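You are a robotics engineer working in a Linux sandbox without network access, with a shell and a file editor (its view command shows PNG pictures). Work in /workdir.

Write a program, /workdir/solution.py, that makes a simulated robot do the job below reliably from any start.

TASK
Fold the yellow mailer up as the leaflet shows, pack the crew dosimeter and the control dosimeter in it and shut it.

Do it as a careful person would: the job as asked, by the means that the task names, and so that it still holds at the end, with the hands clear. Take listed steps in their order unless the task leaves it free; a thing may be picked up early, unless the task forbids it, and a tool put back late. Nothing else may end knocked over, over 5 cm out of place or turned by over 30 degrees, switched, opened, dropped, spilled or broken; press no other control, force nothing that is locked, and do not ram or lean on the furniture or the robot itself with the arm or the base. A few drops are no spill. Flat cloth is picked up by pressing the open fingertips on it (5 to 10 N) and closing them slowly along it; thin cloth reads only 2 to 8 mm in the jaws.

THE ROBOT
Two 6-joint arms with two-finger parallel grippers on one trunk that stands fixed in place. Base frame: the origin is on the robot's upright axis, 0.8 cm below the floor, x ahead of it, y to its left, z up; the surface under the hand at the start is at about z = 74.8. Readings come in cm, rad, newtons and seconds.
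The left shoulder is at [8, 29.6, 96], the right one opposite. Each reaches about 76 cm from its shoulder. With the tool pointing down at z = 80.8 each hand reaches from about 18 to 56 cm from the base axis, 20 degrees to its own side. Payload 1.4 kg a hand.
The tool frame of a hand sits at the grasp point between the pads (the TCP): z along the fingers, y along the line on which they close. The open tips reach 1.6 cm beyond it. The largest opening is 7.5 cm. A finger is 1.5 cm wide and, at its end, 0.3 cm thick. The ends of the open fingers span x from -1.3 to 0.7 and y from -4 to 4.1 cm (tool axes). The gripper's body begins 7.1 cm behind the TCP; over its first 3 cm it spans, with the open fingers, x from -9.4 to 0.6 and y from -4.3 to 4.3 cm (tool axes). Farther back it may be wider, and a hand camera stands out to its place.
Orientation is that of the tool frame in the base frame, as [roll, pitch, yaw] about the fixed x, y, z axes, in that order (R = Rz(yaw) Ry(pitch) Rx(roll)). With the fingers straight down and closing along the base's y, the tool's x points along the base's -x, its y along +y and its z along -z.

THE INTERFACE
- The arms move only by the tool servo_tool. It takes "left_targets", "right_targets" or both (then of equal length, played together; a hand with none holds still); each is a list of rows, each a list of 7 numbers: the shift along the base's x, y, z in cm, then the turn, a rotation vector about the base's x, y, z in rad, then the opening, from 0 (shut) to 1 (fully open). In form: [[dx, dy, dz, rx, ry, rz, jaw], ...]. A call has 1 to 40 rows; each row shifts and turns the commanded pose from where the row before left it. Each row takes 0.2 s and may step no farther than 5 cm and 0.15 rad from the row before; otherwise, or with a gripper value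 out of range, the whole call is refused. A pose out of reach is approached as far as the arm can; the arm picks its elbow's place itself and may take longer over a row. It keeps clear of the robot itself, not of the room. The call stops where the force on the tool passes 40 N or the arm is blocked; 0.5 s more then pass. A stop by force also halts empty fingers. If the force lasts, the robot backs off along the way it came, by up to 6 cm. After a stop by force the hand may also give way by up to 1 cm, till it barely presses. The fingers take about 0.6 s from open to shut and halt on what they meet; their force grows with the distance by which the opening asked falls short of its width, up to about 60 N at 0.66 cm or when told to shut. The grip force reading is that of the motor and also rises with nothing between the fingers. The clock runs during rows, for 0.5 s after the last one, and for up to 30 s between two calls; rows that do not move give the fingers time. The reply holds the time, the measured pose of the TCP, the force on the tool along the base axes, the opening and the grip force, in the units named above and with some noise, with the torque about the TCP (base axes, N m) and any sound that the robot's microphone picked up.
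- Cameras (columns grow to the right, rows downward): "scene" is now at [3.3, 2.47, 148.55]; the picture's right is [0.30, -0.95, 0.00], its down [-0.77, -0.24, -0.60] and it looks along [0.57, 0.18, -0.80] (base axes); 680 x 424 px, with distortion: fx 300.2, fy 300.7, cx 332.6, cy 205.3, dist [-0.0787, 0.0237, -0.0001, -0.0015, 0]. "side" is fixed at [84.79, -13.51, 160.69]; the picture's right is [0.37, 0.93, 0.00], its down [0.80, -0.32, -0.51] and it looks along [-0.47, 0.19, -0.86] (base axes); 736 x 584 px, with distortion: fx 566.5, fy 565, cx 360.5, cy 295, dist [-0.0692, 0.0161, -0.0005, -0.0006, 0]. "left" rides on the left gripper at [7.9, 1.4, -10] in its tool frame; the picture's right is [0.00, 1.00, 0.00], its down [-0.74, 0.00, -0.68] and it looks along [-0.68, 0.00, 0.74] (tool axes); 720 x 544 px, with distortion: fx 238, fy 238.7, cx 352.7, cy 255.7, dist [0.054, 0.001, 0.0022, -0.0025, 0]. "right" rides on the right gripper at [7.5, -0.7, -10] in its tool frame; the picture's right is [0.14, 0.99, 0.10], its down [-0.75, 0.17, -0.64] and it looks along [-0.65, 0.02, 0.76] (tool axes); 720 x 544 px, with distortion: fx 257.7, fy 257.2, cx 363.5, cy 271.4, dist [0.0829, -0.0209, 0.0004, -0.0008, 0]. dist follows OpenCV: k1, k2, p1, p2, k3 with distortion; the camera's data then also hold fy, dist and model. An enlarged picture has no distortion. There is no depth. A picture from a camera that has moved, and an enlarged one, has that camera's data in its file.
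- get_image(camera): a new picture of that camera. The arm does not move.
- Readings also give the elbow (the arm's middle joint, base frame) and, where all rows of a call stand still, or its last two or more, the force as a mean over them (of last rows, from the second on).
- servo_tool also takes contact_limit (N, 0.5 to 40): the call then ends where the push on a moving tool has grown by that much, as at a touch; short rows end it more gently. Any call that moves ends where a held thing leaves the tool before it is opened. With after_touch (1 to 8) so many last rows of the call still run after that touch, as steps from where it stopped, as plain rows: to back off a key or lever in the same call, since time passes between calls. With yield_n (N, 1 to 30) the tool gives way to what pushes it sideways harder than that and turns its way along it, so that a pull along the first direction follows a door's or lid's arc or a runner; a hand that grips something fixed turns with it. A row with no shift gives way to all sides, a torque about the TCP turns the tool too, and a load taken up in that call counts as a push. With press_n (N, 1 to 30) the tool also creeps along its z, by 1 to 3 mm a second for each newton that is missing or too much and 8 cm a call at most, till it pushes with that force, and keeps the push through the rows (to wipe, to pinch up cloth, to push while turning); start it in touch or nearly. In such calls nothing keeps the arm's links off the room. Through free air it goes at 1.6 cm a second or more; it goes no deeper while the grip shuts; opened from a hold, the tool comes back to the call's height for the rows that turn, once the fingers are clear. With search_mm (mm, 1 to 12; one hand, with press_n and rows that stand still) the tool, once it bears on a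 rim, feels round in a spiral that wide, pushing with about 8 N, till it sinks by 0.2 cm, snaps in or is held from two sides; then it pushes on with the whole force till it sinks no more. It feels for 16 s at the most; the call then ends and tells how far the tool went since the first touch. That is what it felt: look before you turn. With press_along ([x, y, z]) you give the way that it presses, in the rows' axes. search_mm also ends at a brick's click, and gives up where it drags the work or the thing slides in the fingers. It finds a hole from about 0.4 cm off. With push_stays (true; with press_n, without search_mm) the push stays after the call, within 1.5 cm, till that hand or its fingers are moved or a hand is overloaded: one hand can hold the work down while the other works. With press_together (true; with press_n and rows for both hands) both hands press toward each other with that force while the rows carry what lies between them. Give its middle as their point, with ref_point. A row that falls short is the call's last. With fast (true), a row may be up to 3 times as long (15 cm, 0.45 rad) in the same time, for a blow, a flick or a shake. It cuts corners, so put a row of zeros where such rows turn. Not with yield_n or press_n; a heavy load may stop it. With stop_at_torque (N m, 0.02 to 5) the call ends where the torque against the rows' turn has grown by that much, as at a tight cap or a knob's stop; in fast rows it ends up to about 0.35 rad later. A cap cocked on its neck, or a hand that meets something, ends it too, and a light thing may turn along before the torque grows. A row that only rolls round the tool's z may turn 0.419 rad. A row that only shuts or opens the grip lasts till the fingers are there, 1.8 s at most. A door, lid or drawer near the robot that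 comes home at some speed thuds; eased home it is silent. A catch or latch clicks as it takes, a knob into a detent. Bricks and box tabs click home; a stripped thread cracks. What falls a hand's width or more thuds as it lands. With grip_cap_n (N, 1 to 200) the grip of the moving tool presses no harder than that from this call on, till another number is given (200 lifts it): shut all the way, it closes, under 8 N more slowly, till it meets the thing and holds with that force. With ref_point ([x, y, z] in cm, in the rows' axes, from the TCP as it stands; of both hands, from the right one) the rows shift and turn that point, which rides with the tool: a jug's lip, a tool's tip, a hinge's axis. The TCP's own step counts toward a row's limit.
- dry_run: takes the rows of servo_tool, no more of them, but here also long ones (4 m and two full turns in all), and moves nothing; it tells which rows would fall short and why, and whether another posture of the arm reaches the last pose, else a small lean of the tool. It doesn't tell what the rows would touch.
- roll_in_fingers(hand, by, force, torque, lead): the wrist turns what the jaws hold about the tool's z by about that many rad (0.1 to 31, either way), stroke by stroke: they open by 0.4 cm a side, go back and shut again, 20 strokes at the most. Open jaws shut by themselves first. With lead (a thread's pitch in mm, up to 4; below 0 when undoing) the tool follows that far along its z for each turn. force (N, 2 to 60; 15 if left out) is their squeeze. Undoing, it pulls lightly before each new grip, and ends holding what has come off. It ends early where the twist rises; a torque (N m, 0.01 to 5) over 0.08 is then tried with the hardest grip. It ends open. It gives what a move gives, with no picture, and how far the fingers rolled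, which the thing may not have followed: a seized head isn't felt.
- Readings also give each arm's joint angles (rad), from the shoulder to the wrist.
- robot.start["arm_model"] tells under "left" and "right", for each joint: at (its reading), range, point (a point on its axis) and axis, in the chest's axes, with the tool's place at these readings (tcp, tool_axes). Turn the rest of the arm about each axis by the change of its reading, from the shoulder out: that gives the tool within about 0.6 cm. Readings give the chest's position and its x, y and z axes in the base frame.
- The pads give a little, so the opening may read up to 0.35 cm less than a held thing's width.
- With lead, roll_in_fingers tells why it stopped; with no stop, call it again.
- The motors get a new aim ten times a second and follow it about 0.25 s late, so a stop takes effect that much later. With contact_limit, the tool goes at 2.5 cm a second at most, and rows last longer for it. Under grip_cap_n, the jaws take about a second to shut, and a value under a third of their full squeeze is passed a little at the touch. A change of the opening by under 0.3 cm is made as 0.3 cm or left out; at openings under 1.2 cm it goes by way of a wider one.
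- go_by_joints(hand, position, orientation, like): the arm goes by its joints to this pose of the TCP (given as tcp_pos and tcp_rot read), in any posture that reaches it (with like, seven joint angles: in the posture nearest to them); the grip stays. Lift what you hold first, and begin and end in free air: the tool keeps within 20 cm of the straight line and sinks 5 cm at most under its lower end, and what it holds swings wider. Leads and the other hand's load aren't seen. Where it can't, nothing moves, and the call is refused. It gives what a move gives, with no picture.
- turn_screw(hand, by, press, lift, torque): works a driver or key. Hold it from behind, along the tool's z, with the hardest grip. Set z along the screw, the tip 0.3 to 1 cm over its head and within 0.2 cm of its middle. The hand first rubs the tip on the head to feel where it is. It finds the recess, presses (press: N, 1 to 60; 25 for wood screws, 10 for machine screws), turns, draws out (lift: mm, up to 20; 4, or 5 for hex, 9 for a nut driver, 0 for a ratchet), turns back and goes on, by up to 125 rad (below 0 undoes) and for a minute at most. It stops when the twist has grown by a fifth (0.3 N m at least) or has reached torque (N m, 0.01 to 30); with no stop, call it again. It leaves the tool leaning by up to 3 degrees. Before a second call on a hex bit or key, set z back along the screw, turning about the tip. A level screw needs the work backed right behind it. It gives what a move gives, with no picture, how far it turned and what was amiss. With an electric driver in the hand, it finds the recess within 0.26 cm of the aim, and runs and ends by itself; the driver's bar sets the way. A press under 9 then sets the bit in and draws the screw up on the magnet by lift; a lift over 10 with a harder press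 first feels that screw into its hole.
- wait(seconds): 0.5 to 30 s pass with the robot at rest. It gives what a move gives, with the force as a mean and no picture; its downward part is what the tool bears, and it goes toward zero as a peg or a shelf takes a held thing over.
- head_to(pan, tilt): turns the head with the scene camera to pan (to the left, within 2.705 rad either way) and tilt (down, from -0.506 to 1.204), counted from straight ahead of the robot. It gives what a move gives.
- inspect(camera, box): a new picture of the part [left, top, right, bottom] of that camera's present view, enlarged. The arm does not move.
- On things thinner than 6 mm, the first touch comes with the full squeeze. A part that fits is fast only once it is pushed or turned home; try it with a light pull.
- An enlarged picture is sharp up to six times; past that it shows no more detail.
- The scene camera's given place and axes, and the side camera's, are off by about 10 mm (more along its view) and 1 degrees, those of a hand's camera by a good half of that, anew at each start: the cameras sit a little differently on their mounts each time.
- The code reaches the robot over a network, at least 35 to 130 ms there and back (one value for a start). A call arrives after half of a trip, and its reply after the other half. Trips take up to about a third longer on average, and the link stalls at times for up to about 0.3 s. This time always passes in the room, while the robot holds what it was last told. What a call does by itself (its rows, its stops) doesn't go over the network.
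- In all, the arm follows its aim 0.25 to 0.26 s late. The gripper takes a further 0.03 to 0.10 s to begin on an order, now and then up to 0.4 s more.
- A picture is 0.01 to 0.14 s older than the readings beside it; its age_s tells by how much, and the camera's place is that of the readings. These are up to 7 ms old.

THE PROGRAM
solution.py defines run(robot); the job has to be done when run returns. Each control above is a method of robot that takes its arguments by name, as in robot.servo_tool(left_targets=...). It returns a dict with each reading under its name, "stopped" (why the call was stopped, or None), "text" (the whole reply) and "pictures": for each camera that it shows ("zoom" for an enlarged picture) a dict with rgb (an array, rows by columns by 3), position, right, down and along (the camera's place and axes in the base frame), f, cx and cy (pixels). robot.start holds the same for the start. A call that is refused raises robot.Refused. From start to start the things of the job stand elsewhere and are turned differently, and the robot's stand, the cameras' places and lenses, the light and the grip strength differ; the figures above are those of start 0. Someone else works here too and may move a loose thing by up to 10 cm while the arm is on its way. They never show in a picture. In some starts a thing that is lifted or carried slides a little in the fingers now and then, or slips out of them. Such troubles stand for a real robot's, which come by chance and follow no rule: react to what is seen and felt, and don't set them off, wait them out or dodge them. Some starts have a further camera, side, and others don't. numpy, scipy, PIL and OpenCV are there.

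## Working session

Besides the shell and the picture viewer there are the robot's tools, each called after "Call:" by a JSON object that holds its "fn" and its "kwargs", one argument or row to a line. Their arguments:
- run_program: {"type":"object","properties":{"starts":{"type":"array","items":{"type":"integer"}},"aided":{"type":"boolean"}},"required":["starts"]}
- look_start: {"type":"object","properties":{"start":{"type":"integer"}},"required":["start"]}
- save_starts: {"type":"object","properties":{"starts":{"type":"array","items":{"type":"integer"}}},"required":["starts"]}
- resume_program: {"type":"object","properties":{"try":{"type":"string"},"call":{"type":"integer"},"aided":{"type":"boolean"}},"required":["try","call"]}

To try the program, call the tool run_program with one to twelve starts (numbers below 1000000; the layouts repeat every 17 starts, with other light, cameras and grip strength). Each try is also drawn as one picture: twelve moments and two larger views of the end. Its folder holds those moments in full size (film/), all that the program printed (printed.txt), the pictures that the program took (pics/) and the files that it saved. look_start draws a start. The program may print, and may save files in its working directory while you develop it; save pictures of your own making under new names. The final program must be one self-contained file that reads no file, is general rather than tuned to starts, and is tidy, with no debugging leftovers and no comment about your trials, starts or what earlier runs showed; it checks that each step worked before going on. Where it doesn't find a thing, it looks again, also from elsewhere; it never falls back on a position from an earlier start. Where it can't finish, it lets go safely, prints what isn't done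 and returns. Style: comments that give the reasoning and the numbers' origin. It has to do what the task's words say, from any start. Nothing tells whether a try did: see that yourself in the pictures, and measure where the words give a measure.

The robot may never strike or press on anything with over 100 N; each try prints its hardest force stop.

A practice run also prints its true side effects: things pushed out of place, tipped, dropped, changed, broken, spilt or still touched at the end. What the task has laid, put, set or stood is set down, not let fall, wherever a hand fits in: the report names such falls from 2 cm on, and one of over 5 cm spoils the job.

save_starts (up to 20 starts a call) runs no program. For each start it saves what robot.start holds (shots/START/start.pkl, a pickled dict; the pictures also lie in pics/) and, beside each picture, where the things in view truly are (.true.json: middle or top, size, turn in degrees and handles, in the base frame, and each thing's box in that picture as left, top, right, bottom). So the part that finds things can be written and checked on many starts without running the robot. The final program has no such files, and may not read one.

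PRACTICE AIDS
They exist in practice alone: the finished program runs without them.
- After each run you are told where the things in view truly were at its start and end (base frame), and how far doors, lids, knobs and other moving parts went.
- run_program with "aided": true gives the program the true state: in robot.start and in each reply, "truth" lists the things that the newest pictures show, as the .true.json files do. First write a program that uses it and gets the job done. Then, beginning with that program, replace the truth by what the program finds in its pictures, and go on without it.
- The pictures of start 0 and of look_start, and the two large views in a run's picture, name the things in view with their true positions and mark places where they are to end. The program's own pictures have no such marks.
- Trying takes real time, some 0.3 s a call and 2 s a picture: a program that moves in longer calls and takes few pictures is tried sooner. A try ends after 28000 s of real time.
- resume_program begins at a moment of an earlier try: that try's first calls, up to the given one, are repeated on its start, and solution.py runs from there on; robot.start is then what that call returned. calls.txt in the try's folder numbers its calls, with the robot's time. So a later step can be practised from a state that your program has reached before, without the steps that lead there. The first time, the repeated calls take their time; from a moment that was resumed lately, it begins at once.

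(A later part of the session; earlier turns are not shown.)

Call:
{"fn": "run_program", "kwargs": {
  "starts": [0,2,3,12,7,1],
  "aided": true
}}

```text
start 0: the program ran to its end; ended at 4 s after 4 calls; force stops 0; side effects: none; picture: runs/015_start0/film.png
truly, at the start (base frame, cm): yellow mailer middle [38.9, 10.6, 74.9], turned -24.0 degrees; crew dosimeter middle [29.8, 34.0, 75.7], turned -125.0 degrees; yellow mailer inside top [39.1, 11.0, 75.0], turned -24.0 degrees; control dosimeter middle [36.5, -17.2, 75.7], turned 42.0 degrees; yellow mailer left back ear middle [31.5, 22.9, 74.9], turned to 0.0 degrees (shut 90.0, open 0.0); yellow mailer left lid wing middle [36.2, 30.3, 74.9], turned to 0.0 degrees (shut 90.0, open 0.0); yellow mailer left outer wall middle [28.0, 15.5, 74.9], turned to -0.0 degrees (shut 90.0, open 0.0); yellow mailer front wall middle [35.5, 3.0, 74.9], turned to 0.0 degrees (shut 90.0, open 0.0); yellow mailer left wall top middle [25.5, 16.6, 74.9], turned to 0.0 degrees (shut 90.0, open 0.0); yellow mailer left inner wall middle [23.1, 17.7, 74.9], turned to 0.0 degrees (shut 90.0, open 0.0); yellow mailer left front ear middle [24.8, 7.9, 74.9], turned to -0.0 degrees (shut 90.0, open 0.0); yellow mailer back wall middle [42.3, 18.3, 74.9], turned to -0.0 degrees (shut 90.0, open 0.0); yellow mailer lid middle [45.7, 25.8, 74.9], turned to -0.0 degrees (shut 90.0, open 0.0); yellow mailer right front ear middle [46.3, -1.7, 74.9], turned to -0.0 degrees (shut 90.0, open 0.0); yellow mailer tuck flap middle [48.9, 33.1, 74.9], turned to -0.0 degrees (shut 90.0, open 0.0); yellow mailer right back ear middle [53.0, 13.3, 74.9], turned to 0.0 degrees (shut 90.0, open 0.0)
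truly, at the end (base frame, cm): yellow mailer middle [38.9, 10.6, 74.9], turned -24.0 degrees; crew dosimeter middle [29.8, 34.0, 75.7], turned -125.0 degrees; yellow mailer inside top [39.1, 11.0, 75.0], turned -24.0 degrees; control dosimeter middle [36.5, -17.2, 75.7], turned 42.0 degrees; yellow mailer left lid wing middle [36.2, 30.3, 74.9], turned to 0.0 degrees (shut 90.0, open 0.0); yellow mailer left back ear middle [31.5, 22.9, 74.9], turned to 0.0 degrees (shut 90.0, open 0.0); yellow mailer tuck flap middle [48.9, 33.1, 74.9], turned to -0.0 degrees (shut 90.0, open 0.0); yellow mailer left inner wall middle [23.1, 17.7, 74.9], turned to 0.0 degrees (shut 90.0, open 0.0); yellow mailer lid middle [45.7, 25.8, 74.9], turned to -0.0 degrees (shut 90.0, open 0.0); yellow mailer left wall top middle [25.5, 16.6, 74.9], turned to 0.0 degrees (shut 90.0, open 0.0); yellow mailer left outer wall middle [28.0, 15.5, 74.9], turned to -0.0 degrees (shut 90.0, open 0.0); yellow mailer back wall middle [42.3, 18.3, 74.9], turned to -0.0 degrees (shut 90.0, open 0.0); yellow mailer left front ear middle [24.8, 7.9, 74.9], turned to -0.0 degrees (shut 90.0, open 0.0)
truly, parts that move: yellow mailer left back ear turns from 90 (shut) to 0 (open) degrees: 0 at the start, 0 to 0 on the way, 0 at the end; yellow mailer left lid wing turns from 90 (shut) to 0 (open) degrees: 0 at the start, 0 to 0 on the way, 0 at the end; yellow mailer left outer wall turns from 90 (shut) to 0 (open) degrees: -0 at the start, -0 to -0 on the way, -0 at the end; yellow mailer front wall turns from 90 (shut) to 0 (open) degrees: 0 at the start, 0 to 0 on the way, 0 at the end; yellow mailer left wall top turns from 90 (shut) to 0 (open) degrees: 0 at the start, 0 to 0 on the way, 0 at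 the end; yellow mailer left inner wall turns from 90 (shut) to 0 (open) degrees: 0 at the start, 0 to 0 on the way, 0 at the end; yellow mailer left front ear turns from 90 (shut) to 0 (open) degrees: -0 at the start, -0 to -0 on the way, -0 at the end; yellow mailer back wall turns from 90 (shut) to 0 (open) degrees: -0 at the start, -0 to -0 on the way, -0 at the end
2.8  | l [23.92 47.66 95.92] e[-0.08 -0.34 -0.08] a[0.2 0.3 0.2] F[-0.3, -2.0, -1.1] g7.5 | r [ 23.88 -47.92  95.95] e[-0.12  0.08 -0.05] a[-0.5  0.3 -0.1] F[-1.2, 1.3, -1.4] g7.5
1799153436.569124 1799153440.3682888

start 2: the program ran to its end; ended at 4 s after 4 calls; force stops 0; side effects: none; picture: runs/015_start2/film.png
truly, at the start (base frame, cm): yellow mailer middle [41.5, 1.8, 74.5], turned -86.0 degrees; crew dosimeter middle [55.3, 28.2, 75.4], turned -135.0 degrees; yellow mailer inside top [42.0, 1.9, 74.6], turned -86.0 degrees; control dosimeter middle [35.5, -31.3, 75.4], turned 84.0 degrees; yellow mailer right front ear middle [33.3, -9.5, 74.5], turned to -0.0 degrees (shut 90.0, open 0.0); yellow mailer right wall top middle [42.4, -11.8, 74.5], turned to 0.0 degrees (shut 90.0, open 0.0); yellow mailer right outer wall middle [42.2, -9.0, 74.5], turned to 0.0 degrees (shut 90.0, open 0.0); yellow mailer right inner wall middle [42.6, -14.6, 74.5], turned to 0.0 degrees (shut 90.0, open 0.0); yellow mailer front wall middle [32.5, 1.3, 74.5], turned to 0.0 degrees (shut 90.0, open 0.0); yellow mailer right back ear middle [51.1, -8.4, 74.5], turned to 0.0 degrees (shut 90.0, open 0.0); yellow mailer left front ear middle [32.0, 12.0, 74.5], turned to -0.0 degrees (shut 90.0, open 0.0); yellow mailer back wall middle [50.6, 2.4, 74.5], turned to -0.0 degrees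 (shut 90.0, open 0.0); yellow mailer left outer wall middle [40.8, 12.6, 74.5], turned to 0.0 degrees (shut 90.0, open 0.0); yellow mailer left wall top middle [40.7, 15.5, 74.5], turned to 0.0 degrees (shut 90.0, open 0.0); yellow mailer right lid wing middle [60.4, -6.3, 74.5], turned to 0.0 degrees (shut 90.0, open 0.0); yellow mailer left back ear middle [49.7, 13.2, 74.5], turned to 0.0 degrees (shut 90.0, open 0.0)
truly, at the end (base frame, cm): yellow mailer middle [41.5, 1.8, 74.5], turned -86.0 degrees; crew dosimeter middle [55.3, 28.2, 75.4], turned -135.0 degrees; yellow mailer inside top [42.0, 1.9, 74.6], turned -86.0 degrees; control dosimeter middle [35.5, -31.3, 75.4], turned 84.0 degrees; yellow mailer left inner wall middle [40.5, 18.2, 74.5], turned to 0.0 degrees (shut 90.0, open 0.0); yellow mailer left wall top middle [40.7, 15.5, 74.5], turned to 0.0 degrees (shut 90.0, open 0.0); yellow mailer left front ear middle [32.0, 12.0, 74.5], turned to -0.0 degrees (shut 90.0, open 0.0); yellow mailer right inner wall middle [42.6, -14.6, 74.5], turned to 0.0 degrees (shut 90.0, open 0.0); yellow mailer left outer wall middle [40.8, 12.6, 74.5], turned to 0.0 degrees (shut 90.0, open 0.0); yellow mailer right front ear middle [33.3, -9.5, 74.5], turned to -0.0 degrees (shut 90.0, open 0.0)
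truly, parts that move: yellow mailer right front ear turns from 90 (shut) to 0 (open) degrees: -0 at the start, -0 to -0 on the way, -0 at the end; yellow mailer right wall top turns from 90 (shut) to 0 (open) degrees: 0 at the start, 0 to 0 on the way, 0 at the end; yellow mailer right outer wall turns from 90 (shut) to 0 (open) degrees: 0 at the start, 0 to 0 on the way, 0 at the end; yellow mailer right inner wall turns from 90 (shut) to 0 (open) degrees: 0 at the start, 0 to 0 on the way, 0 at the end; yellow mailer front wall turns from 90 (shut) to 0 (open) degrees: 0 at the start, 0 to 0 on the way, 0 at the end; yellow mailer right back ear turns from 90 (shut) to 0 (open) degrees: 0 at the start, 0 to 0 on the way, 0 at the end; yellow mailer left front ear turns from 90 (shut) to 0 (open) degrees: -0 at the start, -0 to -0 on the way, -0 at the end; yellow mailer back wall turns from 90 (shut) to 0 (open) degrees: -0 at the start, -0 to -0 on the way, -0 at the end
2.4  | l [24.   47.95 96.07] e[ 0.   -0.05  0.07] a[-0.1  0.3 -0. ] F[0.5, -0.4, 0.7] g7.5 | r [ 23.74 -48.36  96.04] e[-0.26 -0.36  0.04] a[-1.   0.2 -0.2] F[-0.8, 0.1, -1.0] g7.5
1799153450.7036257 1799153454.2341042

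start 3: the program ran to its end; ended at 3 s after 4 calls; force stops 0; side effects: none; picture: runs/015_start3/film.png
truly, at the start (base frame, cm): yellow mailer middle [50.0, 9.0, 74.8], turned 88.0 degrees; crew dosimeter middle [52.1, 33.3, 75.6], turned -22.0 degrees; yellow mailer inside top [49.6, 9.0, 74.9], turned 88.0 degrees; control dosimeter middle [45.7, -19.1, 75.6], turned 24.0 degrees; yellow mailer right lid wing middle [33.9, 19.7, 74.8], turned to 0.0 degrees (shut 90.0, open 0.0); yellow mailer right back ear middle [42.4, 20.7, 74.8], turned to 0.0 degrees (shut 90.0, open 0.0); yellow mailer right inner wall middle [50.6, 25.9, 74.8], turned to 0.0 degrees (shut 90.0, open 0.0); yellow mailer right wall top middle [50.5, 23.3, 74.8], turned to 0.0 degrees (shut 90.0, open 0.0); yellow mailer right outer wall middle [50.4, 20.6, 74.8], turned to -0.0 degrees (shut 90.0, open 0.0); yellow mailer tuck flap middle [26.0, 9.9, 74.8], turned to -0.0 degrees (shut 90.0, open 0.0)
truly, at the end (base frame, cm): yellow mailer middle [50.0, 9.0, 74.8], turned 88.0 degrees; crew dosimeter middle [52.1, 33.3, 75.6], turned -22.0 degrees; yellow mailer inside top [49.6, 9.0, 74.9], turned 88.0 degrees; control dosimeter middle [45.7, -19.1, 75.6], turned 24.0 degrees; yellow mailer right lid wing middle [33.9, 19.7, 74.8], turned to 0.0 degrees (shut 90.0, open 0.0); yellow mailer right back ear middle [42.4, 20.7, 74.8], turned to 0.0 degrees (shut 90.0, open 0.0); yellow mailer right inner wall middle [50.6, 25.9, 74.8], turned to 0.0 degrees (shut 90.0, open 0.0); yellow mailer right wall top middle [50.5, 23.3, 74.8], turned to 0.0 degrees (shut 90.0, open 0.0); yellow mailer right outer wall middle [50.4, 20.6, 74.8], turned to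 -0.0 degrees (shut 90.0, open 0.0); yellow mailer tuck flap middle [26.0, 9.9, 74.8], turned to -0.0 degrees (shut 90.0, open 0.0); yellow mailer lid middle [33.8, 9.6, 74.8], turned to -0.0 degrees (shut 90.0, open 0.0)
truly, parts that move: yellow mailer right lid wing turns from 90 (shut) to 0 (open) degrees: 0 at the start, 0 to 0 on the way, 0 at the end; yellow mailer right back ear turns from 90 (shut) to 0 (open) degrees: 0 at the start, 0 to 0 on the way, 0 at the end; yellow mailer right inner wall turns from 90 (shut) to 0 (open) degrees: 0 at the start, 0 to 0 on the way, 0 at the end; yellow mailer right wall top turns from 90 (shut) to 0 (open) degrees: 0 at the start, 0 to 0 on the way, 0 at the end; yellow mailer right outer wall turns from 90 (shut) to 0 (open) degrees: -0 at the start, -0 to -0 on the way, -0 at the end; yellow mailer tuck flap turns from 90 (shut) to 0 (open) degrees: -0 at the start, -0 to -0 on the way, -0 at the end; yellow mailer lid turns from 90 (shut) to 0 (open) degrees: -0 at the start, -0 to -0 on the way, -0 at the end
1.0  | l [24.11 48.32 96.  ] e[0.11 0.32 0.  ] a[ 0.4 -0.1 -0.1] F[0.6, 0.5, -0.2] g7.5 | r [ 24.02 -48.13  95.96] e[ 0.02 -0.13 -0.04] a[-0.5  0.3 -0.3] F[1.6, -0.8, -0.1] g7.5
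1799153434.1944165 1799153436.8957348

start 12: the program ran to its end; ended at 3 s after 4 calls; force stops 0; side effects: none; picture: runs/015_start12/film.png
truly, at the start (base frame, cm): yellow mailer middle [46.7, -2.7, 73.8], turned 149.0 degrees; crew dosimeter middle [46.4, -32.5, 74.5], turned 29.0 degrees; yellow mailer inside top [46.5, -3.0, 73.9], turned 149.0 degrees; control dosimeter middle [44.5, 24.6, 74.5], turned 131.0 degrees; yellow mailer tuck flap middle [35.1, -22.0, 73.8], turned to -0.0 degrees (shut 90.0, open 0.0); yellow mailer left lid wing middle [47.0, -20.9, 73.8], turned to 0.0 degrees (shut 90.0, open 0.0)
truly, at the end (base frame, cm): yellow mailer middle [46.7, -2.7, 73.8], turned 149.0 degrees; crew dosimeter middle [46.4, -32.5, 74.5], turned 29.0 degrees; yellow mailer inside top [46.5, -3.0, 73.9], turned 149.0 degrees; control dosimeter middle [44.5, 24.6, 74.5], turned 131.0 degrees; yellow mailer tuck flap middle [35.1, -22.0, 73.8], turned to -0.0 degrees (shut 90.0, open 0.0); yellow mailer left lid wing middle [47.0, -20.9, 73.8], turned to 0.0 degrees (shut 90.0, open 0.0); yellow mailer lid middle [38.9, -15.8, 73.8], turned to -0.0 degrees (shut 90.0, open 0.0); yellow mailer right lid wing middle [30.5, -11.0, 73.8], turned to 0.0 degrees (shut 90.0, open 0.0)
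truly, parts that move: yellow mailer tuck flap turns from 90 (shut) to 0 (open) degrees: -0 at the start, -0 to -0 on the way, -0 at the end; yellow mailer left lid wing turns from 90 (shut) to 0 (open) degrees: 0 at the start, 0 to 0 on the way, 0 at the end; yellow mailer lid turns from 90 (shut) to 0 (open) degrees: -0 at the start, -0 to -0 on the way, -0 at the end; yellow mailer right lid wing turns from 90 (shut) to 0 (open) degrees: 0 at the start, 0 to 0 on the way, 0 at the end
1.2  | l [24.06 48.16 95.87] e[ 0.06  0.16 -0.13] a[0.1 0.4 0.1] F[0.7, 0.0, 0.2] g7.49 | r [ 24.03 -48.16  95.75] e[ 0.03 -0.16 -0.25] a[-0.2 -0.1 -0.2] F[1.2, -0.6, 0.2] g7.49
1799153436.3386002 1799153439.0614526

start 7: the program ran to its end; ended at 4 s after 4 calls; force stops 0; side effects: none; picture: runs/015_start7/film.png
truly, at the start (base frame, cm): yellow mailer middle [40.1, -6.8, 74.1], turned -136.0 degrees; crew dosimeter middle [52.9, 24.5, 74.9], turned -6.0 degrees; yellow mailer inside top [40.4, -7.1, 74.2], turned -136.0 degrees; control dosimeter middle [25.9, -36.6, 74.9], turned -35.0 degrees; yellow mailer right back ear middle [37.7, -20.8, 74.1], turned to 0.0 degrees (shut 90.0, open 0.0); yellow mailer right wall top middle [29.9, -16.6, 74.1], turned to 0.0 degrees (shut 90.0, open 0.0); yellow mailer right outer wall middle [31.8, -14.7, 74.1], turned to 0.0 degrees (shut 90.0, open 0.0); yellow mailer right inner wall middle [28.0, -18.4, 74.1], turned to 0.0 degrees (shut 90.0, open 0.0); yellow mailer right lid wing middle [44.8, -26.1, 74.1], turned to 0.0 degrees (shut 90.0, open 0.0); yellow mailer right front ear middle [26.0, -8.7, 74.1], turned to -0.0 degrees (shut 90.0, open 0.0); yellow mailer back wall middle [46.0,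 -12.9, 74.1], turned to -0.0 degrees (shut 90.0, open 0.0); yellow mailer lid middle [51.8, -19.0, 74.1], turned to 0.0 degrees (shut 90.0, open 0.0); yellow mailer front wall middle [34.2, -0.7, 74.1], turned to 0.0 degrees (shut 90.0, open 0.0); yellow mailer tuck flap middle [57.5, -24.8, 74.1], turned to -0.0 degrees (shut 90.0, open 0.0); yellow mailer left back ear middle [54.1, -4.9, 74.1], turned to 0.0 degrees (shut 90.0, open 0.0); yellow mailer left outer wall middle [48.3, 1.1, 74.1], turned to 0.0 degrees (shut 90.0, open 0.0)
truly, at the end (base frame, cm): yellow mailer middle [40.1, -6.8, 74.1], turned -136.0 degrees; crew dosimeter middle [52.9, 24.5, 74.9], turned -6.0 degrees; yellow mailer inside top [40.4, -7.1, 74.2], turned -136.0 degrees; control dosimeter middle [25.9, -36.6, 74.9], turned -35.0 degrees; yellow mailer right inner wall middle [28.0, -18.4, 74.1], turned to 0.0 degrees (shut 90.0, open 0.0); yellow mailer right lid wing middle [44.8, -26.1, 74.1], turned to 0.0 degrees (shut 90.0, open 0.0); yellow mailer right back ear middle [37.7, -20.8, 74.1], turned to 0.0 degrees (shut 90.0, open 0.0); yellow mailer right wall top middle [29.9, -16.6, 74.1], turned to 0.0 degrees (shut 90.0, open 0.0); yellow mailer right outer wall middle [31.8, -14.7, 74.1], turned to 0.0 degrees (shut 90.0, open 0.0)
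truly, parts that move: yellow mailer right back ear turns from 90 (shut) to 0 (open) degrees: 0 at the start, 0 to 0 on the way, 0 at the end; yellow mailer right wall top turns from 90 (shut) to 0 (open) degrees: 0 at the start, 0 to 0 on the way, 0 at the end; yellow mailer right outer wall turns from 90 (shut) to 0 (open) degrees: 0 at the start, 0 to 0 on the way, 0 at the end; yellow mailer right inner wall turns from 90 (shut) to 0 (open) degrees: 0 at the start, 0 to 0 on the way, 0 at the end; yellow mailer right lid wing turns from 90 (shut) to 0 (open) degrees: 0 at the start, 0 to 0 on the way, 0 at the end; yellow mailer right front ear turns from 90 (shut) to 0 (open) degrees: -0 at the start, -0 to -0 on the way, -0 at the end; yellow mailer back wall turns from 90 (shut) to 0 (open) degrees: -0 at the start, -0 to -0 on the way, -0 at the end; yellow mailer lid turns from 90 (shut) to 0 (open) degrees: 0 at the start, 0 to 0 on the way, 0 at the end
2.0  | l [24.08 47.91 96.1 ] e[ 0.08 -0.09  0.1 ] a[0.3 0.3 0.1] F[1.3, 1.4, 0.7] g7.5 | r [ 23.74 -48.43  96.06] e[-0.26 -0.43  0.06] a[-1.   0.2 -0.1] F[-0.6, 0.2, -0.8] g7.5
1799153451.7617111 1799153455.1187568

start 1: the program ran to its end; ended at 4 s after 4 calls; force stops 0; side effects: none; picture: runs/015_start1/film.png
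truly, at the start (base frame, cm): yellow mailer middle [34.0, 6.8, 74.6], turned 158.0 degrees; crew dosimeter middle [48.6, 28.5, 75.5], turned -20.0 degrees; yellow mailer inside top [33.8, 6.4, 74.7], turned 158.0 degrees; control dosimeter middle [38.6, -32.6, 75.5], turned -73.0 degrees; yellow mailer lid middle [27.6, -9.3, 74.6], turned to -0.0 degrees (shut 90.0, open 0.0); yellow mailer front wall middle [37.1, 14.8, 74.6], turned to 0.0 degrees (shut 90.0, open 0.0); yellow mailer left lid wing middle [36.0, -12.9, 74.6], turned to 0.0 degrees (shut 90.0, open 0.0); yellow mailer back wall middle [30.7, -1.3, 74.6], turned to -0.0 degrees (shut 90.0, open 0.0); yellow mailer right front ear middle [27.6, 18.5, 74.6], turned to -0.0 degrees (shut 90.0, open 0.0); yellow mailer left back ear middle [40.3, -5.0, 74.6], turned to 0.0 degrees (shut 90.0, open 0.0); yellow mailer tuck flap middle [24.5, -17.0, 74.6], turned to -0.0 degrees (shut 90.0, open 0.0); yellow mailer right lid wing middle [19.0, -6.2, 74.6], turned to 0.0 degrees (shut 90.0, open 0.0); yellow mailer right outer wall middle [24.0, 10.7, 74.6], turned to -0.0 degrees (shut 90.0, open 0.0); yellow mailer left front ear middle [46.6, 10.9, 74.6], turned to -0.0 degrees (shut 90.0, open 0.0); yellow mailer right wall top middle [21.3, 11.8, 74.6], turned to -0.0 degrees (shut 90.0, open 0.0); yellow mailer right back ear middle [21.3, 2.6, 74.6], turned to 0.0 degrees (shut 90.0, open 0.0)
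truly, at the end (base frame, cm): yellow mailer middle [34.0, 6.8, 74.6], turned 158.0 degrees; crew dosimeter middle [48.6, 28.5, 75.5], turned -20.0 degrees; yellow mailer inside top [33.8, 6.4, 74.7], turned 158.0 degrees; control dosimeter middle [38.6, -32.6, 75.5], turned -73.0 degrees; yellow mailer right front ear middle [27.6, 18.5, 74.6], turned to -0.0 degrees (shut 90.0, open 0.0); yellow mailer tuck flap middle [24.5, -17.0, 74.6], turned to -0.0 degrees (shut 90.0, open 0.0); yellow mailer right inner wall middle [18.6, 12.9, 74.6], turned to -0.0 degrees (shut 90.0, open 0.0); yellow mailer front wall middle [37.1, 14.8, 74.6], turned to 0.0 degrees (shut 90.0, open 0.0); yellow mailer right wall top middle [21.3, 11.8, 74.6], turned to -0.0 degrees (shut 90.0, open 0.0); yellow mailer right outer wall middle [24.0, 10.7, 74.6], turned to -0.0 degrees (shut 90.0, open 0.0); yellow mailer left lid wing middle [36.0, -12.9, 74.6], turned to 0.0 degrees (shut 90.0, open 0.0); yellow mailer lid middle [27.6, -9.3, 74.6], turned to -0.0 degrees (shut 90.0, open 0.0)
truly, parts that move: yellow mailer lid turns from 90 (shut) to 0 (open) degrees: -0 at the start, -0 to -0 on the way, -0 at the end; yellow mailer front wall turns from 90 (shut) to 0 (open) degrees: 0 at the start, 0 to 0 on the way, 0 at the end; yellow mailer left lid wing turns from 90 (shut) to 0 (open) degrees: 0 at the start, 0 to 0 on the way, 0 at the end; yellow mailer back wall turns from 90 (shut) to 0 (open) degrees: -0 at the start, -0 to -0 on the way, -0 at the end; yellow mailer right front ear turns from 90 (shut) to 0 (open) degrees: -0 at the start, -0 to -0 on the way, -0 at the end; yellow mailer left back ear turns from 90 (shut) to 0 (open) degrees: 0 at the start, 0 to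 0 on the way, 0 at the end; yellow mailer tuck flap turns from 90 (shut) to 0 (open) degrees: -0 at the start, -0 to -0 on the way, -0 at the end; yellow mailer right lid wing turns from 90 (shut) to 0 (open) degrees: 0 at the start, 0 to 0 on the way, 0 at the end
2.8  | l [23.82 48.27 95.84] e[-0.18  0.27 -0.16] a[0.6 0.  0.2] F[1.0, 1.0, 0.1] g7.5 | r [ 23.78 -48.07  95.94] e[-0.22 -0.07 -0.06] a[-0.6  0.2 -0.2] F[-0.5, 0.6, -0.2] g7.5
1799153435.6147816 1799153439.3677914
```

```bash
cd /workdir; ls runs/*/truth.json; tail -qn1 runs/01[5-9]*/printed.txt runs/02*/printed.txt
```

```text
runs/015_start0/truth.json
runs/015_start1/truth.json
runs/015_start12/truth.json
runs/015_start2/truth.json
runs/015_start3/truth.json
runs/015_start7/truth.json
1799153436.569124 1799153440.3682888
1799153435.6147816 1799153439.3677914
1799153436.3386002 1799153439.0614526
1799153450.7036257 1799153454.2341042
1799153434.1944165 1799153436.8957348
1799153451.7617111 1799153455.1187568tail: cannot open 'runs/02*/printed.txt' for reading: No such file or directory
```

```bash
cd /workdir && ls -la . dev runs && cat dev/base.py dev/kin.py dev/aid.py dev/util.py dev/m.py dev/mk.sh
```

```text
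.:
total 40
drwxr-xr-x  8 agent agent 4096 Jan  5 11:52 .
drwxr-xr-x 22 root  root  4096 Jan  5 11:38 ..
drwxr-xr-x  2 agent agent 4096 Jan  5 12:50 __pycache__
drwxr-xr-x  2 agent agent 4096 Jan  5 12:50 dev
drwxr-xr-x  2 agent agent 4096 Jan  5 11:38 pics
drwxr-xr-x 21 agent agent 4096 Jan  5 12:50 runs
drwxr-xr-x 19 agent agent 4096 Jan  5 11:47 shots
-rw-r--r--  1 agent agent 5659 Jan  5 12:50 solution.py
drwxr-xr-x  3 agent agent 4096 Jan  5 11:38 start0

dev:
total 48
drwxr-xr-x 2 agent agent 4096 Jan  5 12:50 .
drwxr-xr-x 8 agent agent 4096 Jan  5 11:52 ..
-rw-r--r-- 1 agent agent  549 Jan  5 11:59 aid.py
-rw-r--r-- 1 agent agent 3537 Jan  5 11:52 base.py
-rw-r--r-- 1 agent agent  858 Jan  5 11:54 e1.py
-rw-r--r-- 1 agent agent  832 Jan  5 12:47 e2.py
-rw-r--r-- 1 agent agent  571 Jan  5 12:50 e3.py
-rw-r--r-- 1 agent agent 1002 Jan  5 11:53 kin.py
-rwxr-xr-x 1 agent agent  649 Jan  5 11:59 m.py
-rwxr-xr-x 1 agent agent   93 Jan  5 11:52 mk.sh
-rw-r--r-- 1 agent agent 1059 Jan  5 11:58 util.py

runs:
total 84
drwxr-xr-x 21 agent agent 4096 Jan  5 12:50 .
drwxr-xr-x  8 agent agent 4096 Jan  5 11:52 ..
drwxr-xr-x  4 agent agent 4096 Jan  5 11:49 002_start3
drwxr-xr-x  4 agent agent 4096 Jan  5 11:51 003_start3
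drwxr-xr-x  4 agent agent 4096 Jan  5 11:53 004_start3
drwxr-xr-x  4 agent agent 4096 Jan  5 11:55 005_start3
drwxr-xr-x  4 agent agent 4096 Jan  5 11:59 006_start2
drwxr-xr-x  4 agent agent 4096 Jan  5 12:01 007_start2
drwxr-xr-x  4 agent agent 4096 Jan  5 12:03 008_start2
drwxr-xr-x  4 agent agent 4096 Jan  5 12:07 009_start2
drwxr-xr-x  4 agent agent 4096 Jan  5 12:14 010_start2
drwxr-xr-x  4 agent agent 4096 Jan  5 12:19 011_start2
drwxr-xr-x  4 agent agent 4096 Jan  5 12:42 012_start2
drwxr-xr-x  4 agent agent 4096 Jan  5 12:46 013_start2
drwxr-xr-x  4 agent agent 4096 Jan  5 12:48 014_start2
drwxr-xr-x  4 agent agent 4096 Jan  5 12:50 015_start0
drwxr-xr-x  4 agent agent 4096 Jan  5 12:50 015_start1
drwxr-xr-x  4 agent agent 4096 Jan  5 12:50 015_start12
drwxr-xr-x  4 agent agent 4096 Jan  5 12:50 015_start2
drwxr-xr-x  4 agent agent 4096 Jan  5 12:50 015_start3
drwxr-xr-x  4 agent agent 4096 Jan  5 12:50 015_start7
import numpy as np, json, time, cv2
from scipy.spatial.transform import Rotation as Rot
np.set_printoptions(precision=2, suppress=True, linewidth=200)
HANDS=('left','right')
def unit(v):
    v=np.asarray(v,float); return v/np.linalg.norm(v)
def rot(axis,deg): return Rot.from_rotvec(unit(axis)*np.radians(deg)).as_matrix()
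X,Y,Z=np.eye(3)
DOWN=np.diag([-1.,1,-1])
def frame(z,x):
    z=unit(z); x=unit(np.asarray(x,float)-z*np.dot(x,z)); return np.c_[x,np.cross(z,x),z]
class Arms:
    def __init__(s,robot):
        s.robot=robot; s.last=robot.start
        if 'left_tcp_pos' not in s.last: s.last=robot.wait(seconds=0.5)
        s.cmd={h:s.pose(h) for h in HANDS}
        s.jaw={h:min(1,max(0,s.last[h+'_finger_gap']/7.5)) for h in HANDS}
        s.T={}
    def pose(s,h):
        return np.array(s.last[h+'_tcp_pos'],float),Rot.from_euler('xyz',s.last[h+'_tcp_rot']).as_matrix()
    def force(s,h): return np.array(s.last[h+'_contact_force'],float)
    def go(s,speed=15,turn=0.6,hold=0,tag='',**kw):
        paths={h:kw.pop(h) for h in HANDS if h in kw}
        paths={h:(p if isinstance(p,list) else [p]) for h,p in paths.items()}
        n=max(len(p) for p in paths.values())
        cur={h:(*s.cmd[h],s.jaw[h]) for h in paths}
        rows={h:[] for h in paths}; ends={h:[] for h in paths}
        for i in range(n):
            seg={}; k=1
            for h,p in paths.items():
                w=p[min(i,len(p)-1)]; w=tuple(w)+(None,)*(3-len(w))
                p0,R0,j0=cur[h]
                p1=p0 if w[0] is None else np.asarray(w[0],float); R1=R0 if w[1] is None else w[1]; j1=j0 if w[2] is None else w[2]
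                rv=Rot.from_matrix(R1@R0.T).as_rotvec()
                k=max(k,int(np.ceil(np.linalg.norm(p1-p0)/(speed*.2)-1e-6)),int(np.ceil(np.linalg.norm(rv)/(turn*.2)-1e-6)))
                seg[h]=(p0,R0,j0,p1-p0,rv,j1); cur[h]=(p1,R1,j1)
            for h,(p0,R0,j0,d,rv,j1) in seg.items():
                for m in range(1,k+1):
                    j=j0+(j1-j0)*m/k
                    rows[h].append([*map(float,d/k),*map(float,rv/k),float(np.clip(j,0,1))])
                    ends[h].append((p0+d*m/k,Rot.from_rotvec(rv*m/k).as_matrix()@R0,j))
        for h in paths:
            for _ in range(hold): rows[h].append([0.]*6+[rows[h][-1][6]]); ends[h].append(ends[h][-1])
        N=len(rows[h])
        for a in range(0,N,40):
            s.last=s.robot.servo_tool(**{h+'_targets':rows[h][a:a+40] for h in paths},**kw)
            for h in paths:
                e=ends[h][min(a+40,N)-1]; s.cmd[h]=e[:2]; s.jaw[h]=e[2]
            if s.last['stopped']:
                print('STOPPED',s.last['stopped'])
                for h in paths: s.cmd[h]=s.pose(h)
                break
        s.log(tag,list(paths))
        return s.last['stopped']
    def log(s,tag,hs=HANDS):
        r=s.last; out=f"{r['t']:.1f} {tag}"
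        for h in hs:
            p,R=s.pose(h)
            out+=f" | {h[0]} {p} e{p-s.cmd[h][0]} a{np.degrees(Rot.from_matrix(R@s.cmd[h][1].T).as_rotvec()).round(1)} F{r[h+'_contact_force']} g{r[h+'_finger_gap']}"
        known=('t:','left_','right_','left joints','right joints','chest','head pan')
        ex=[l for l in r['text'].split('\n') if not l.startswith(known)]
        print(out,*ex)
    def truth(s,r):
        for t in r.get('truth',[]): s.T[t['name'].replace('yellow mailer ','')]=t
        return r
    def pic(s,cam,box=None):
        r=s.robot.get_image(camera=cam) if box is None else s.robot.inspect(camera=cam,box=[int(b) for b in box])
        s.truth(r)
        return r
LIM=np.array([[-2.583,3.019],[-1.536,2.059],[0.035,3.054],[-1.536,1.536],[0.035,3.107],[-2.059,2.059]])
def ik(h,p,R,pts=False):
    s=1 if h=='left' else -1
    x,y,z=R.T
    W=np.asarray(p,float)-4.4*x-16.63*z
    b=np.array([6,30*s,96.]); d=W-b
    az=np.arctan2(d[1],d[0]); e=np.array([np.cos(az),np.sin(az),0]); n=np.cross(Z,e)
    l=unit(z-n*(z@n)); J4=W-7.39*l
    r=(J4-b)@e-2.0; hh=J4[2]-96
    a,c=26.4,25.22; D=np.hypot(r,hh)
    if D>a+c: return None
    el=np.arctan2(hh,r)+np.arccos((a*a+D*D-c*c)/(2*a*D))
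    fo=np.arctan2(hh-a*np.sin(el),r-a*np.cos(el))
    q2=np.pi/2-el; q3=el-fo+0.240; q4=fo-np.arctan2(l[2],l@e)-0.240
    q4=(q4+np.pi)%(2*np.pi)-np.pi
    q5=np.pi/2+s*np.arcsin(z@n)
    x0=np.cross(n,l); q6=-s*np.arctan2(np.cross(x0,x)@z,x0@x)
    q=np.array([-s*az,q2,q3,q4,q5,q6])
    if pts: return q,[b+2*e,b+2*e+a*(np.cos(el)*e+np.sin(el)*Z),J4,W]
    return q
def margin(h,p,R):
    q=ik(h,p,R)
    if q is None: return -1
    return np.minimum(q-LIM[:,0],LIM[:,1]-q).min()
SH={'front wall':'F','back wall':'B','lid':'lid','tuck flap':'tuck'}
for a in ('left','right'):
    for n,k in (('front ear','fe'),('back ear','be'),('outer wall','O'),('wall top','T'),('inner wall','I'),('lid wing','W')): SH[a+' '+n]=a[0]+k
def angs(A,r=None):
    r=r or A.last; A.truth(r)
    T={t['name'].replace('yellow mailer ',''):t for t in r.get('truth',[])}
    m=T.get('yellow mailer')
    print('      ',(m['centre'],m['yaw'],m['tilt']) if m else '',' '.join(f"{SH[n]}={T[n]['now']:.0f}" for n in SH if n in T and abs(T[n]['now'])>0.5))
import numpy as np, json, glob, cv2, pickle, sys, os
from PIL import Image
def loadpic(f):
    d=json.load(open(f.replace('.png','.json')))
    for k in ('position','right','down','along','dist'):
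        if k in d: d[k]=np.array(d[k],float)
    d['rgb']=np.array(Image.open(f).convert('RGB')); return d
def proj(c,P):
    d=np.atleast_2d(P)-c['position']; z=d@c['along']; x=d@c['right']/z; y=d@c['down']/z
    k1,k2,p1,p2,k3=c.get('dist',np.zeros(5)); r2=x*x+y*y; g=1+k1*r2+k2*r2**2+k3*r2**3
    return np.c_[c['cx']+c['f']*(x*g+2*p1*x*y+p2*(r2+2*x*x)),c['cy']+c.get('fy',c['f'])*(y*g+p1*(r2+2*y*y)+2*p2*x*y)]
def montage(ims,cols,out,w=None):
    w=w or max(i.shape[1] for i in ims)
    ims=[cv2.resize(i,(w,int(i.shape[0]*w/i.shape[1])),interpolation=cv2.INTER_AREA) for i in ims]
    rows=[]
    for a in range(0,len(ims),cols):
        h=max(i.shape[0] for i in ims[a:a+cols]); R=np.zeros((h,w*cols,3),np.uint8)
        for k,i in enumerate(ims[a:a+cols]): R[:i.shape[0],k*w:k*w+w]=i
        rows.append(R)
    Image.fromarray(np.vstack(rows)).save(out)
#!/usr/bin/env python3
import sys; sys.path.insert(0,'/workdir/dev')
from util import *
# m.py run pattern cols width [slice]
run=sorted(glob.glob('/workdir/runs/*'))[-1] if sys.argv[1]=='-' else glob.glob(f'/workdir/runs/{int(sys.argv[1]):03d}_*')[0]
fs=[f for f in sorted(glob.glob(run+'/pics/*'+sys.argv[2]+'*.png')) if not os.path.basename(f).startswith('000')]
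if len(sys.argv)>5: fs=eval('fs['+sys.argv[5]+']')
ims=[]
for f in fs:
    im=np.array(Image.open(f).convert('RGB')); cv2.putText(im,os.path.basename(f)[:-4],(5,22),0,.7,(255,255,255),2); ims.append(im)
montage(ims,int(sys.argv[3]),'/tmp/a.png',int(sys.argv[4])); print(run,len(fs))
#!/bin/bash
cd /workdir/dev; cat "$@" > ../solution.py; python3 -m py_compile ../solution.py
```

```bash
cd /workdir && cat dev/e3.py; ls runs/015_start2 runs/015_start2/pics; cat runs/015_start2/truth.json | head -c 6000
```

```text
import pickle
def run(robot):
    t0=time.time()
    A=Arms(robot); A.truth(robot.start)
    m=A.T['yellow mailer']; c=np.array(m['centre']); M=rot(Z,m['yaw']); mid=c+M@[0,7,0]
    A.go(left=([24,48,96],DOWN,1),right=([24,-48,96],DOWN,1),speed=22)
    robot.head_to(pan=float(np.arctan2(mid[1],mid[0])),tilt=float(min(1.2,np.arctan2(73,np.hypot(*mid[:2])-2))))
    r=A.pic('scene'); k=r['pictures']['scene']
    hw=k['f']*.27
    A.pic('scene',[k['cx']-hw*1.6,k['cy']-hw,k['cx']+hw*1.6,k['cy']+hw*1.1])
    json.dump(A.T,open('truth.json','w'))
    print(t0,time.time())
runs/015_start2:
calls.txt
film
film.png
pics
printed.txt
solution.py
truth.json

runs/015_start2/pics:
000_left.json
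000_left.png
000_right.json
000_right.png
000_scene.json
000_scene.png
000_side.json
000_side.png
003_scene.json
003_scene.png
004_zoom.json
004_zoom.png
{"yellow mailer": {"name": "yellow mailer", "centre": [41.5, 1.8, 74.5], "size": [16.4, 12.9, 0.2], "yaw": -86.0, "tilt": 0, "foot_top_z": [74.4, 74.6]}, "crew dosimeter": {"name": "crew dosimeter", "centre": [55.3, 28.2, 75.4], "size": [8.2, 4.6, 1.9], "yaw": -135.0, "tilt": 0, "foot_top_z": [74.4, 76.3]}, "inside": {"name": "yellow mailer inside", "top": [42.0, 1.9, 74.6], "size": [12.4, 10.3], "yaw": -86.0}, "control dosimeter": {"name": "control dosimeter", "centre": [35.5, -31.3, 75.4], "size": [8.2, 4.6, 1.9], "yaw": 84.0, "tilt": 0, "foot_top_z": [74.4, 76.3]}, "right front ear": {"name": "yellow mailer right front ear", "centre": [33.3, -9.5, 74.5], "handles": [[33.9, -11.7, 74.5]], "moves": "turns", "axis": [-1.0, -0.06, 0.0], "pivot": [32.9, -6.7, 74.5], "now": -0.0, "shut_open": [90.0, 0.0]}, "right wall top": {"name": "yellow mailer right wall top", "centre": [42.4, -11.8, 74.5], "moves": "turns", "axis": [-1.0, -0.06, 0.0], "pivot": [42.4, -11.5, 74.5], "now": 0.0, "shut_open": [90.0, 0.0]}, "right outer wall": {"name": "yellow mailer right outer wall", "centre": [42.2, -9.0, 74.5], "moves": "turns", "axis": [-1.0, -0.06, 0.0], "pivot": [42.1, -6.4, 74.5], "now": 0.0, "shut_open": [90.0, 0.0]}, "right inner wall": {"name": "yellow mailer right inner wall", "centre": [42.6, -14.6, 74.5], "handles": [[42.7, -16.3, 74.5]], "moves": "turns", "axis": [-1.0, -0.06, 0.0], "pivot": [42.4, -12.0, 74.5], "now": 0.0, "shut_open": [90.0, 0.0]}, "front wall": {"name": "yellow mailer front wall", "centre": [32.5, 1.3, 74.5], "moves": "turns", "axis": [-0.06, 1.0, 0.0], "pivot": [35.1, 1.4, 74.5], "now": 0.0, "shut_open":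 [90.0, 0.0]}, "right back ear": {"name": "yellow mailer right back ear", "centre": [51.1, -8.4, 74.5], "handles": [[50.9, -10.7, 74.5]], "moves": "turns", "axis": [-1.0, -0.06, 0.0], "pivot": [51.1, -5.5, 74.5], "now": 0.0, "shut_open": [90.0, 0.0]}, "left front ear": {"name": "yellow mailer left front ear", "centre": [32.0, 12.0, 74.5], "handles": [[32.2, 14.3, 74.5]], "moves": "turns", "axis": [1.0, 0.06, 0.0], "pivot": [31.9, 9.2, 74.5], "now": -0.0, "shut_open": [90.0, 0.0]}, "back wall": {"name": "yellow mailer back wall", "centre": [50.6, 2.4, 74.5], "moves": "turns", "axis": [0.06, -1.0, 0.0], "pivot": [48.0, 2.2, 74.5], "now": -0.0, "shut_open": [90.0, 0.0]}, "left outer wall": {"name": "yellow mailer left outer wall", "centre": [40.8, 12.6, 74.5], "moves": "turns", "axis": [1.0, 0.06, 0.0], "pivot": [41.0, 10.0, 74.5], "now": 0.0, "shut_open": [90.0, 0.0]}, "left wall top": {"name": "yellow mailer left wall top", "centre": [40.7, 15.5, 74.5], "moves": "turns", "axis": [1.0, 0.06, 0.0], "pivot": [40.7, 15.2, 74.5], "now": 0.0, "shut_open": [90.0, 0.0]}, "right lid wing": {"name": "yellow mailer right lid wing", "centre": [60.4, -6.3, 74.5], "handles": [[61.9, -7.9, 74.5]], "moves": "turns", "axis": [-1.0, -0.06, 0.0], "pivot": [59.9, -4.4, 74.5], "now": 0.0, "shut_open": [90.0, 0.0]}, "left back ear": {"name": "yellow mailer left back ear", "centre": [49.7, 13.2, 74.5], "handles": [[49.2, 15.4, 74.5]], "moves": "turns", "axis": [1.0, 0.06, 0.0], "pivot": [50.1, 10.4, 74.5], "now": 0.0, "shut_open": [90.0, 0.0]}, "left inner wall": {"name": "yellow mailer left inner wall", "centre": [40.5, 18.2, 74.5], "handles": [[40.4, 20.0, 74.5]], "moves": "turns", "axis": [1.0, 0.06, 0.0], "pivot": [40.7, 15.7, 74.5], "now": 0.0, "shut_open": [90.0, 0.0]}}
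```

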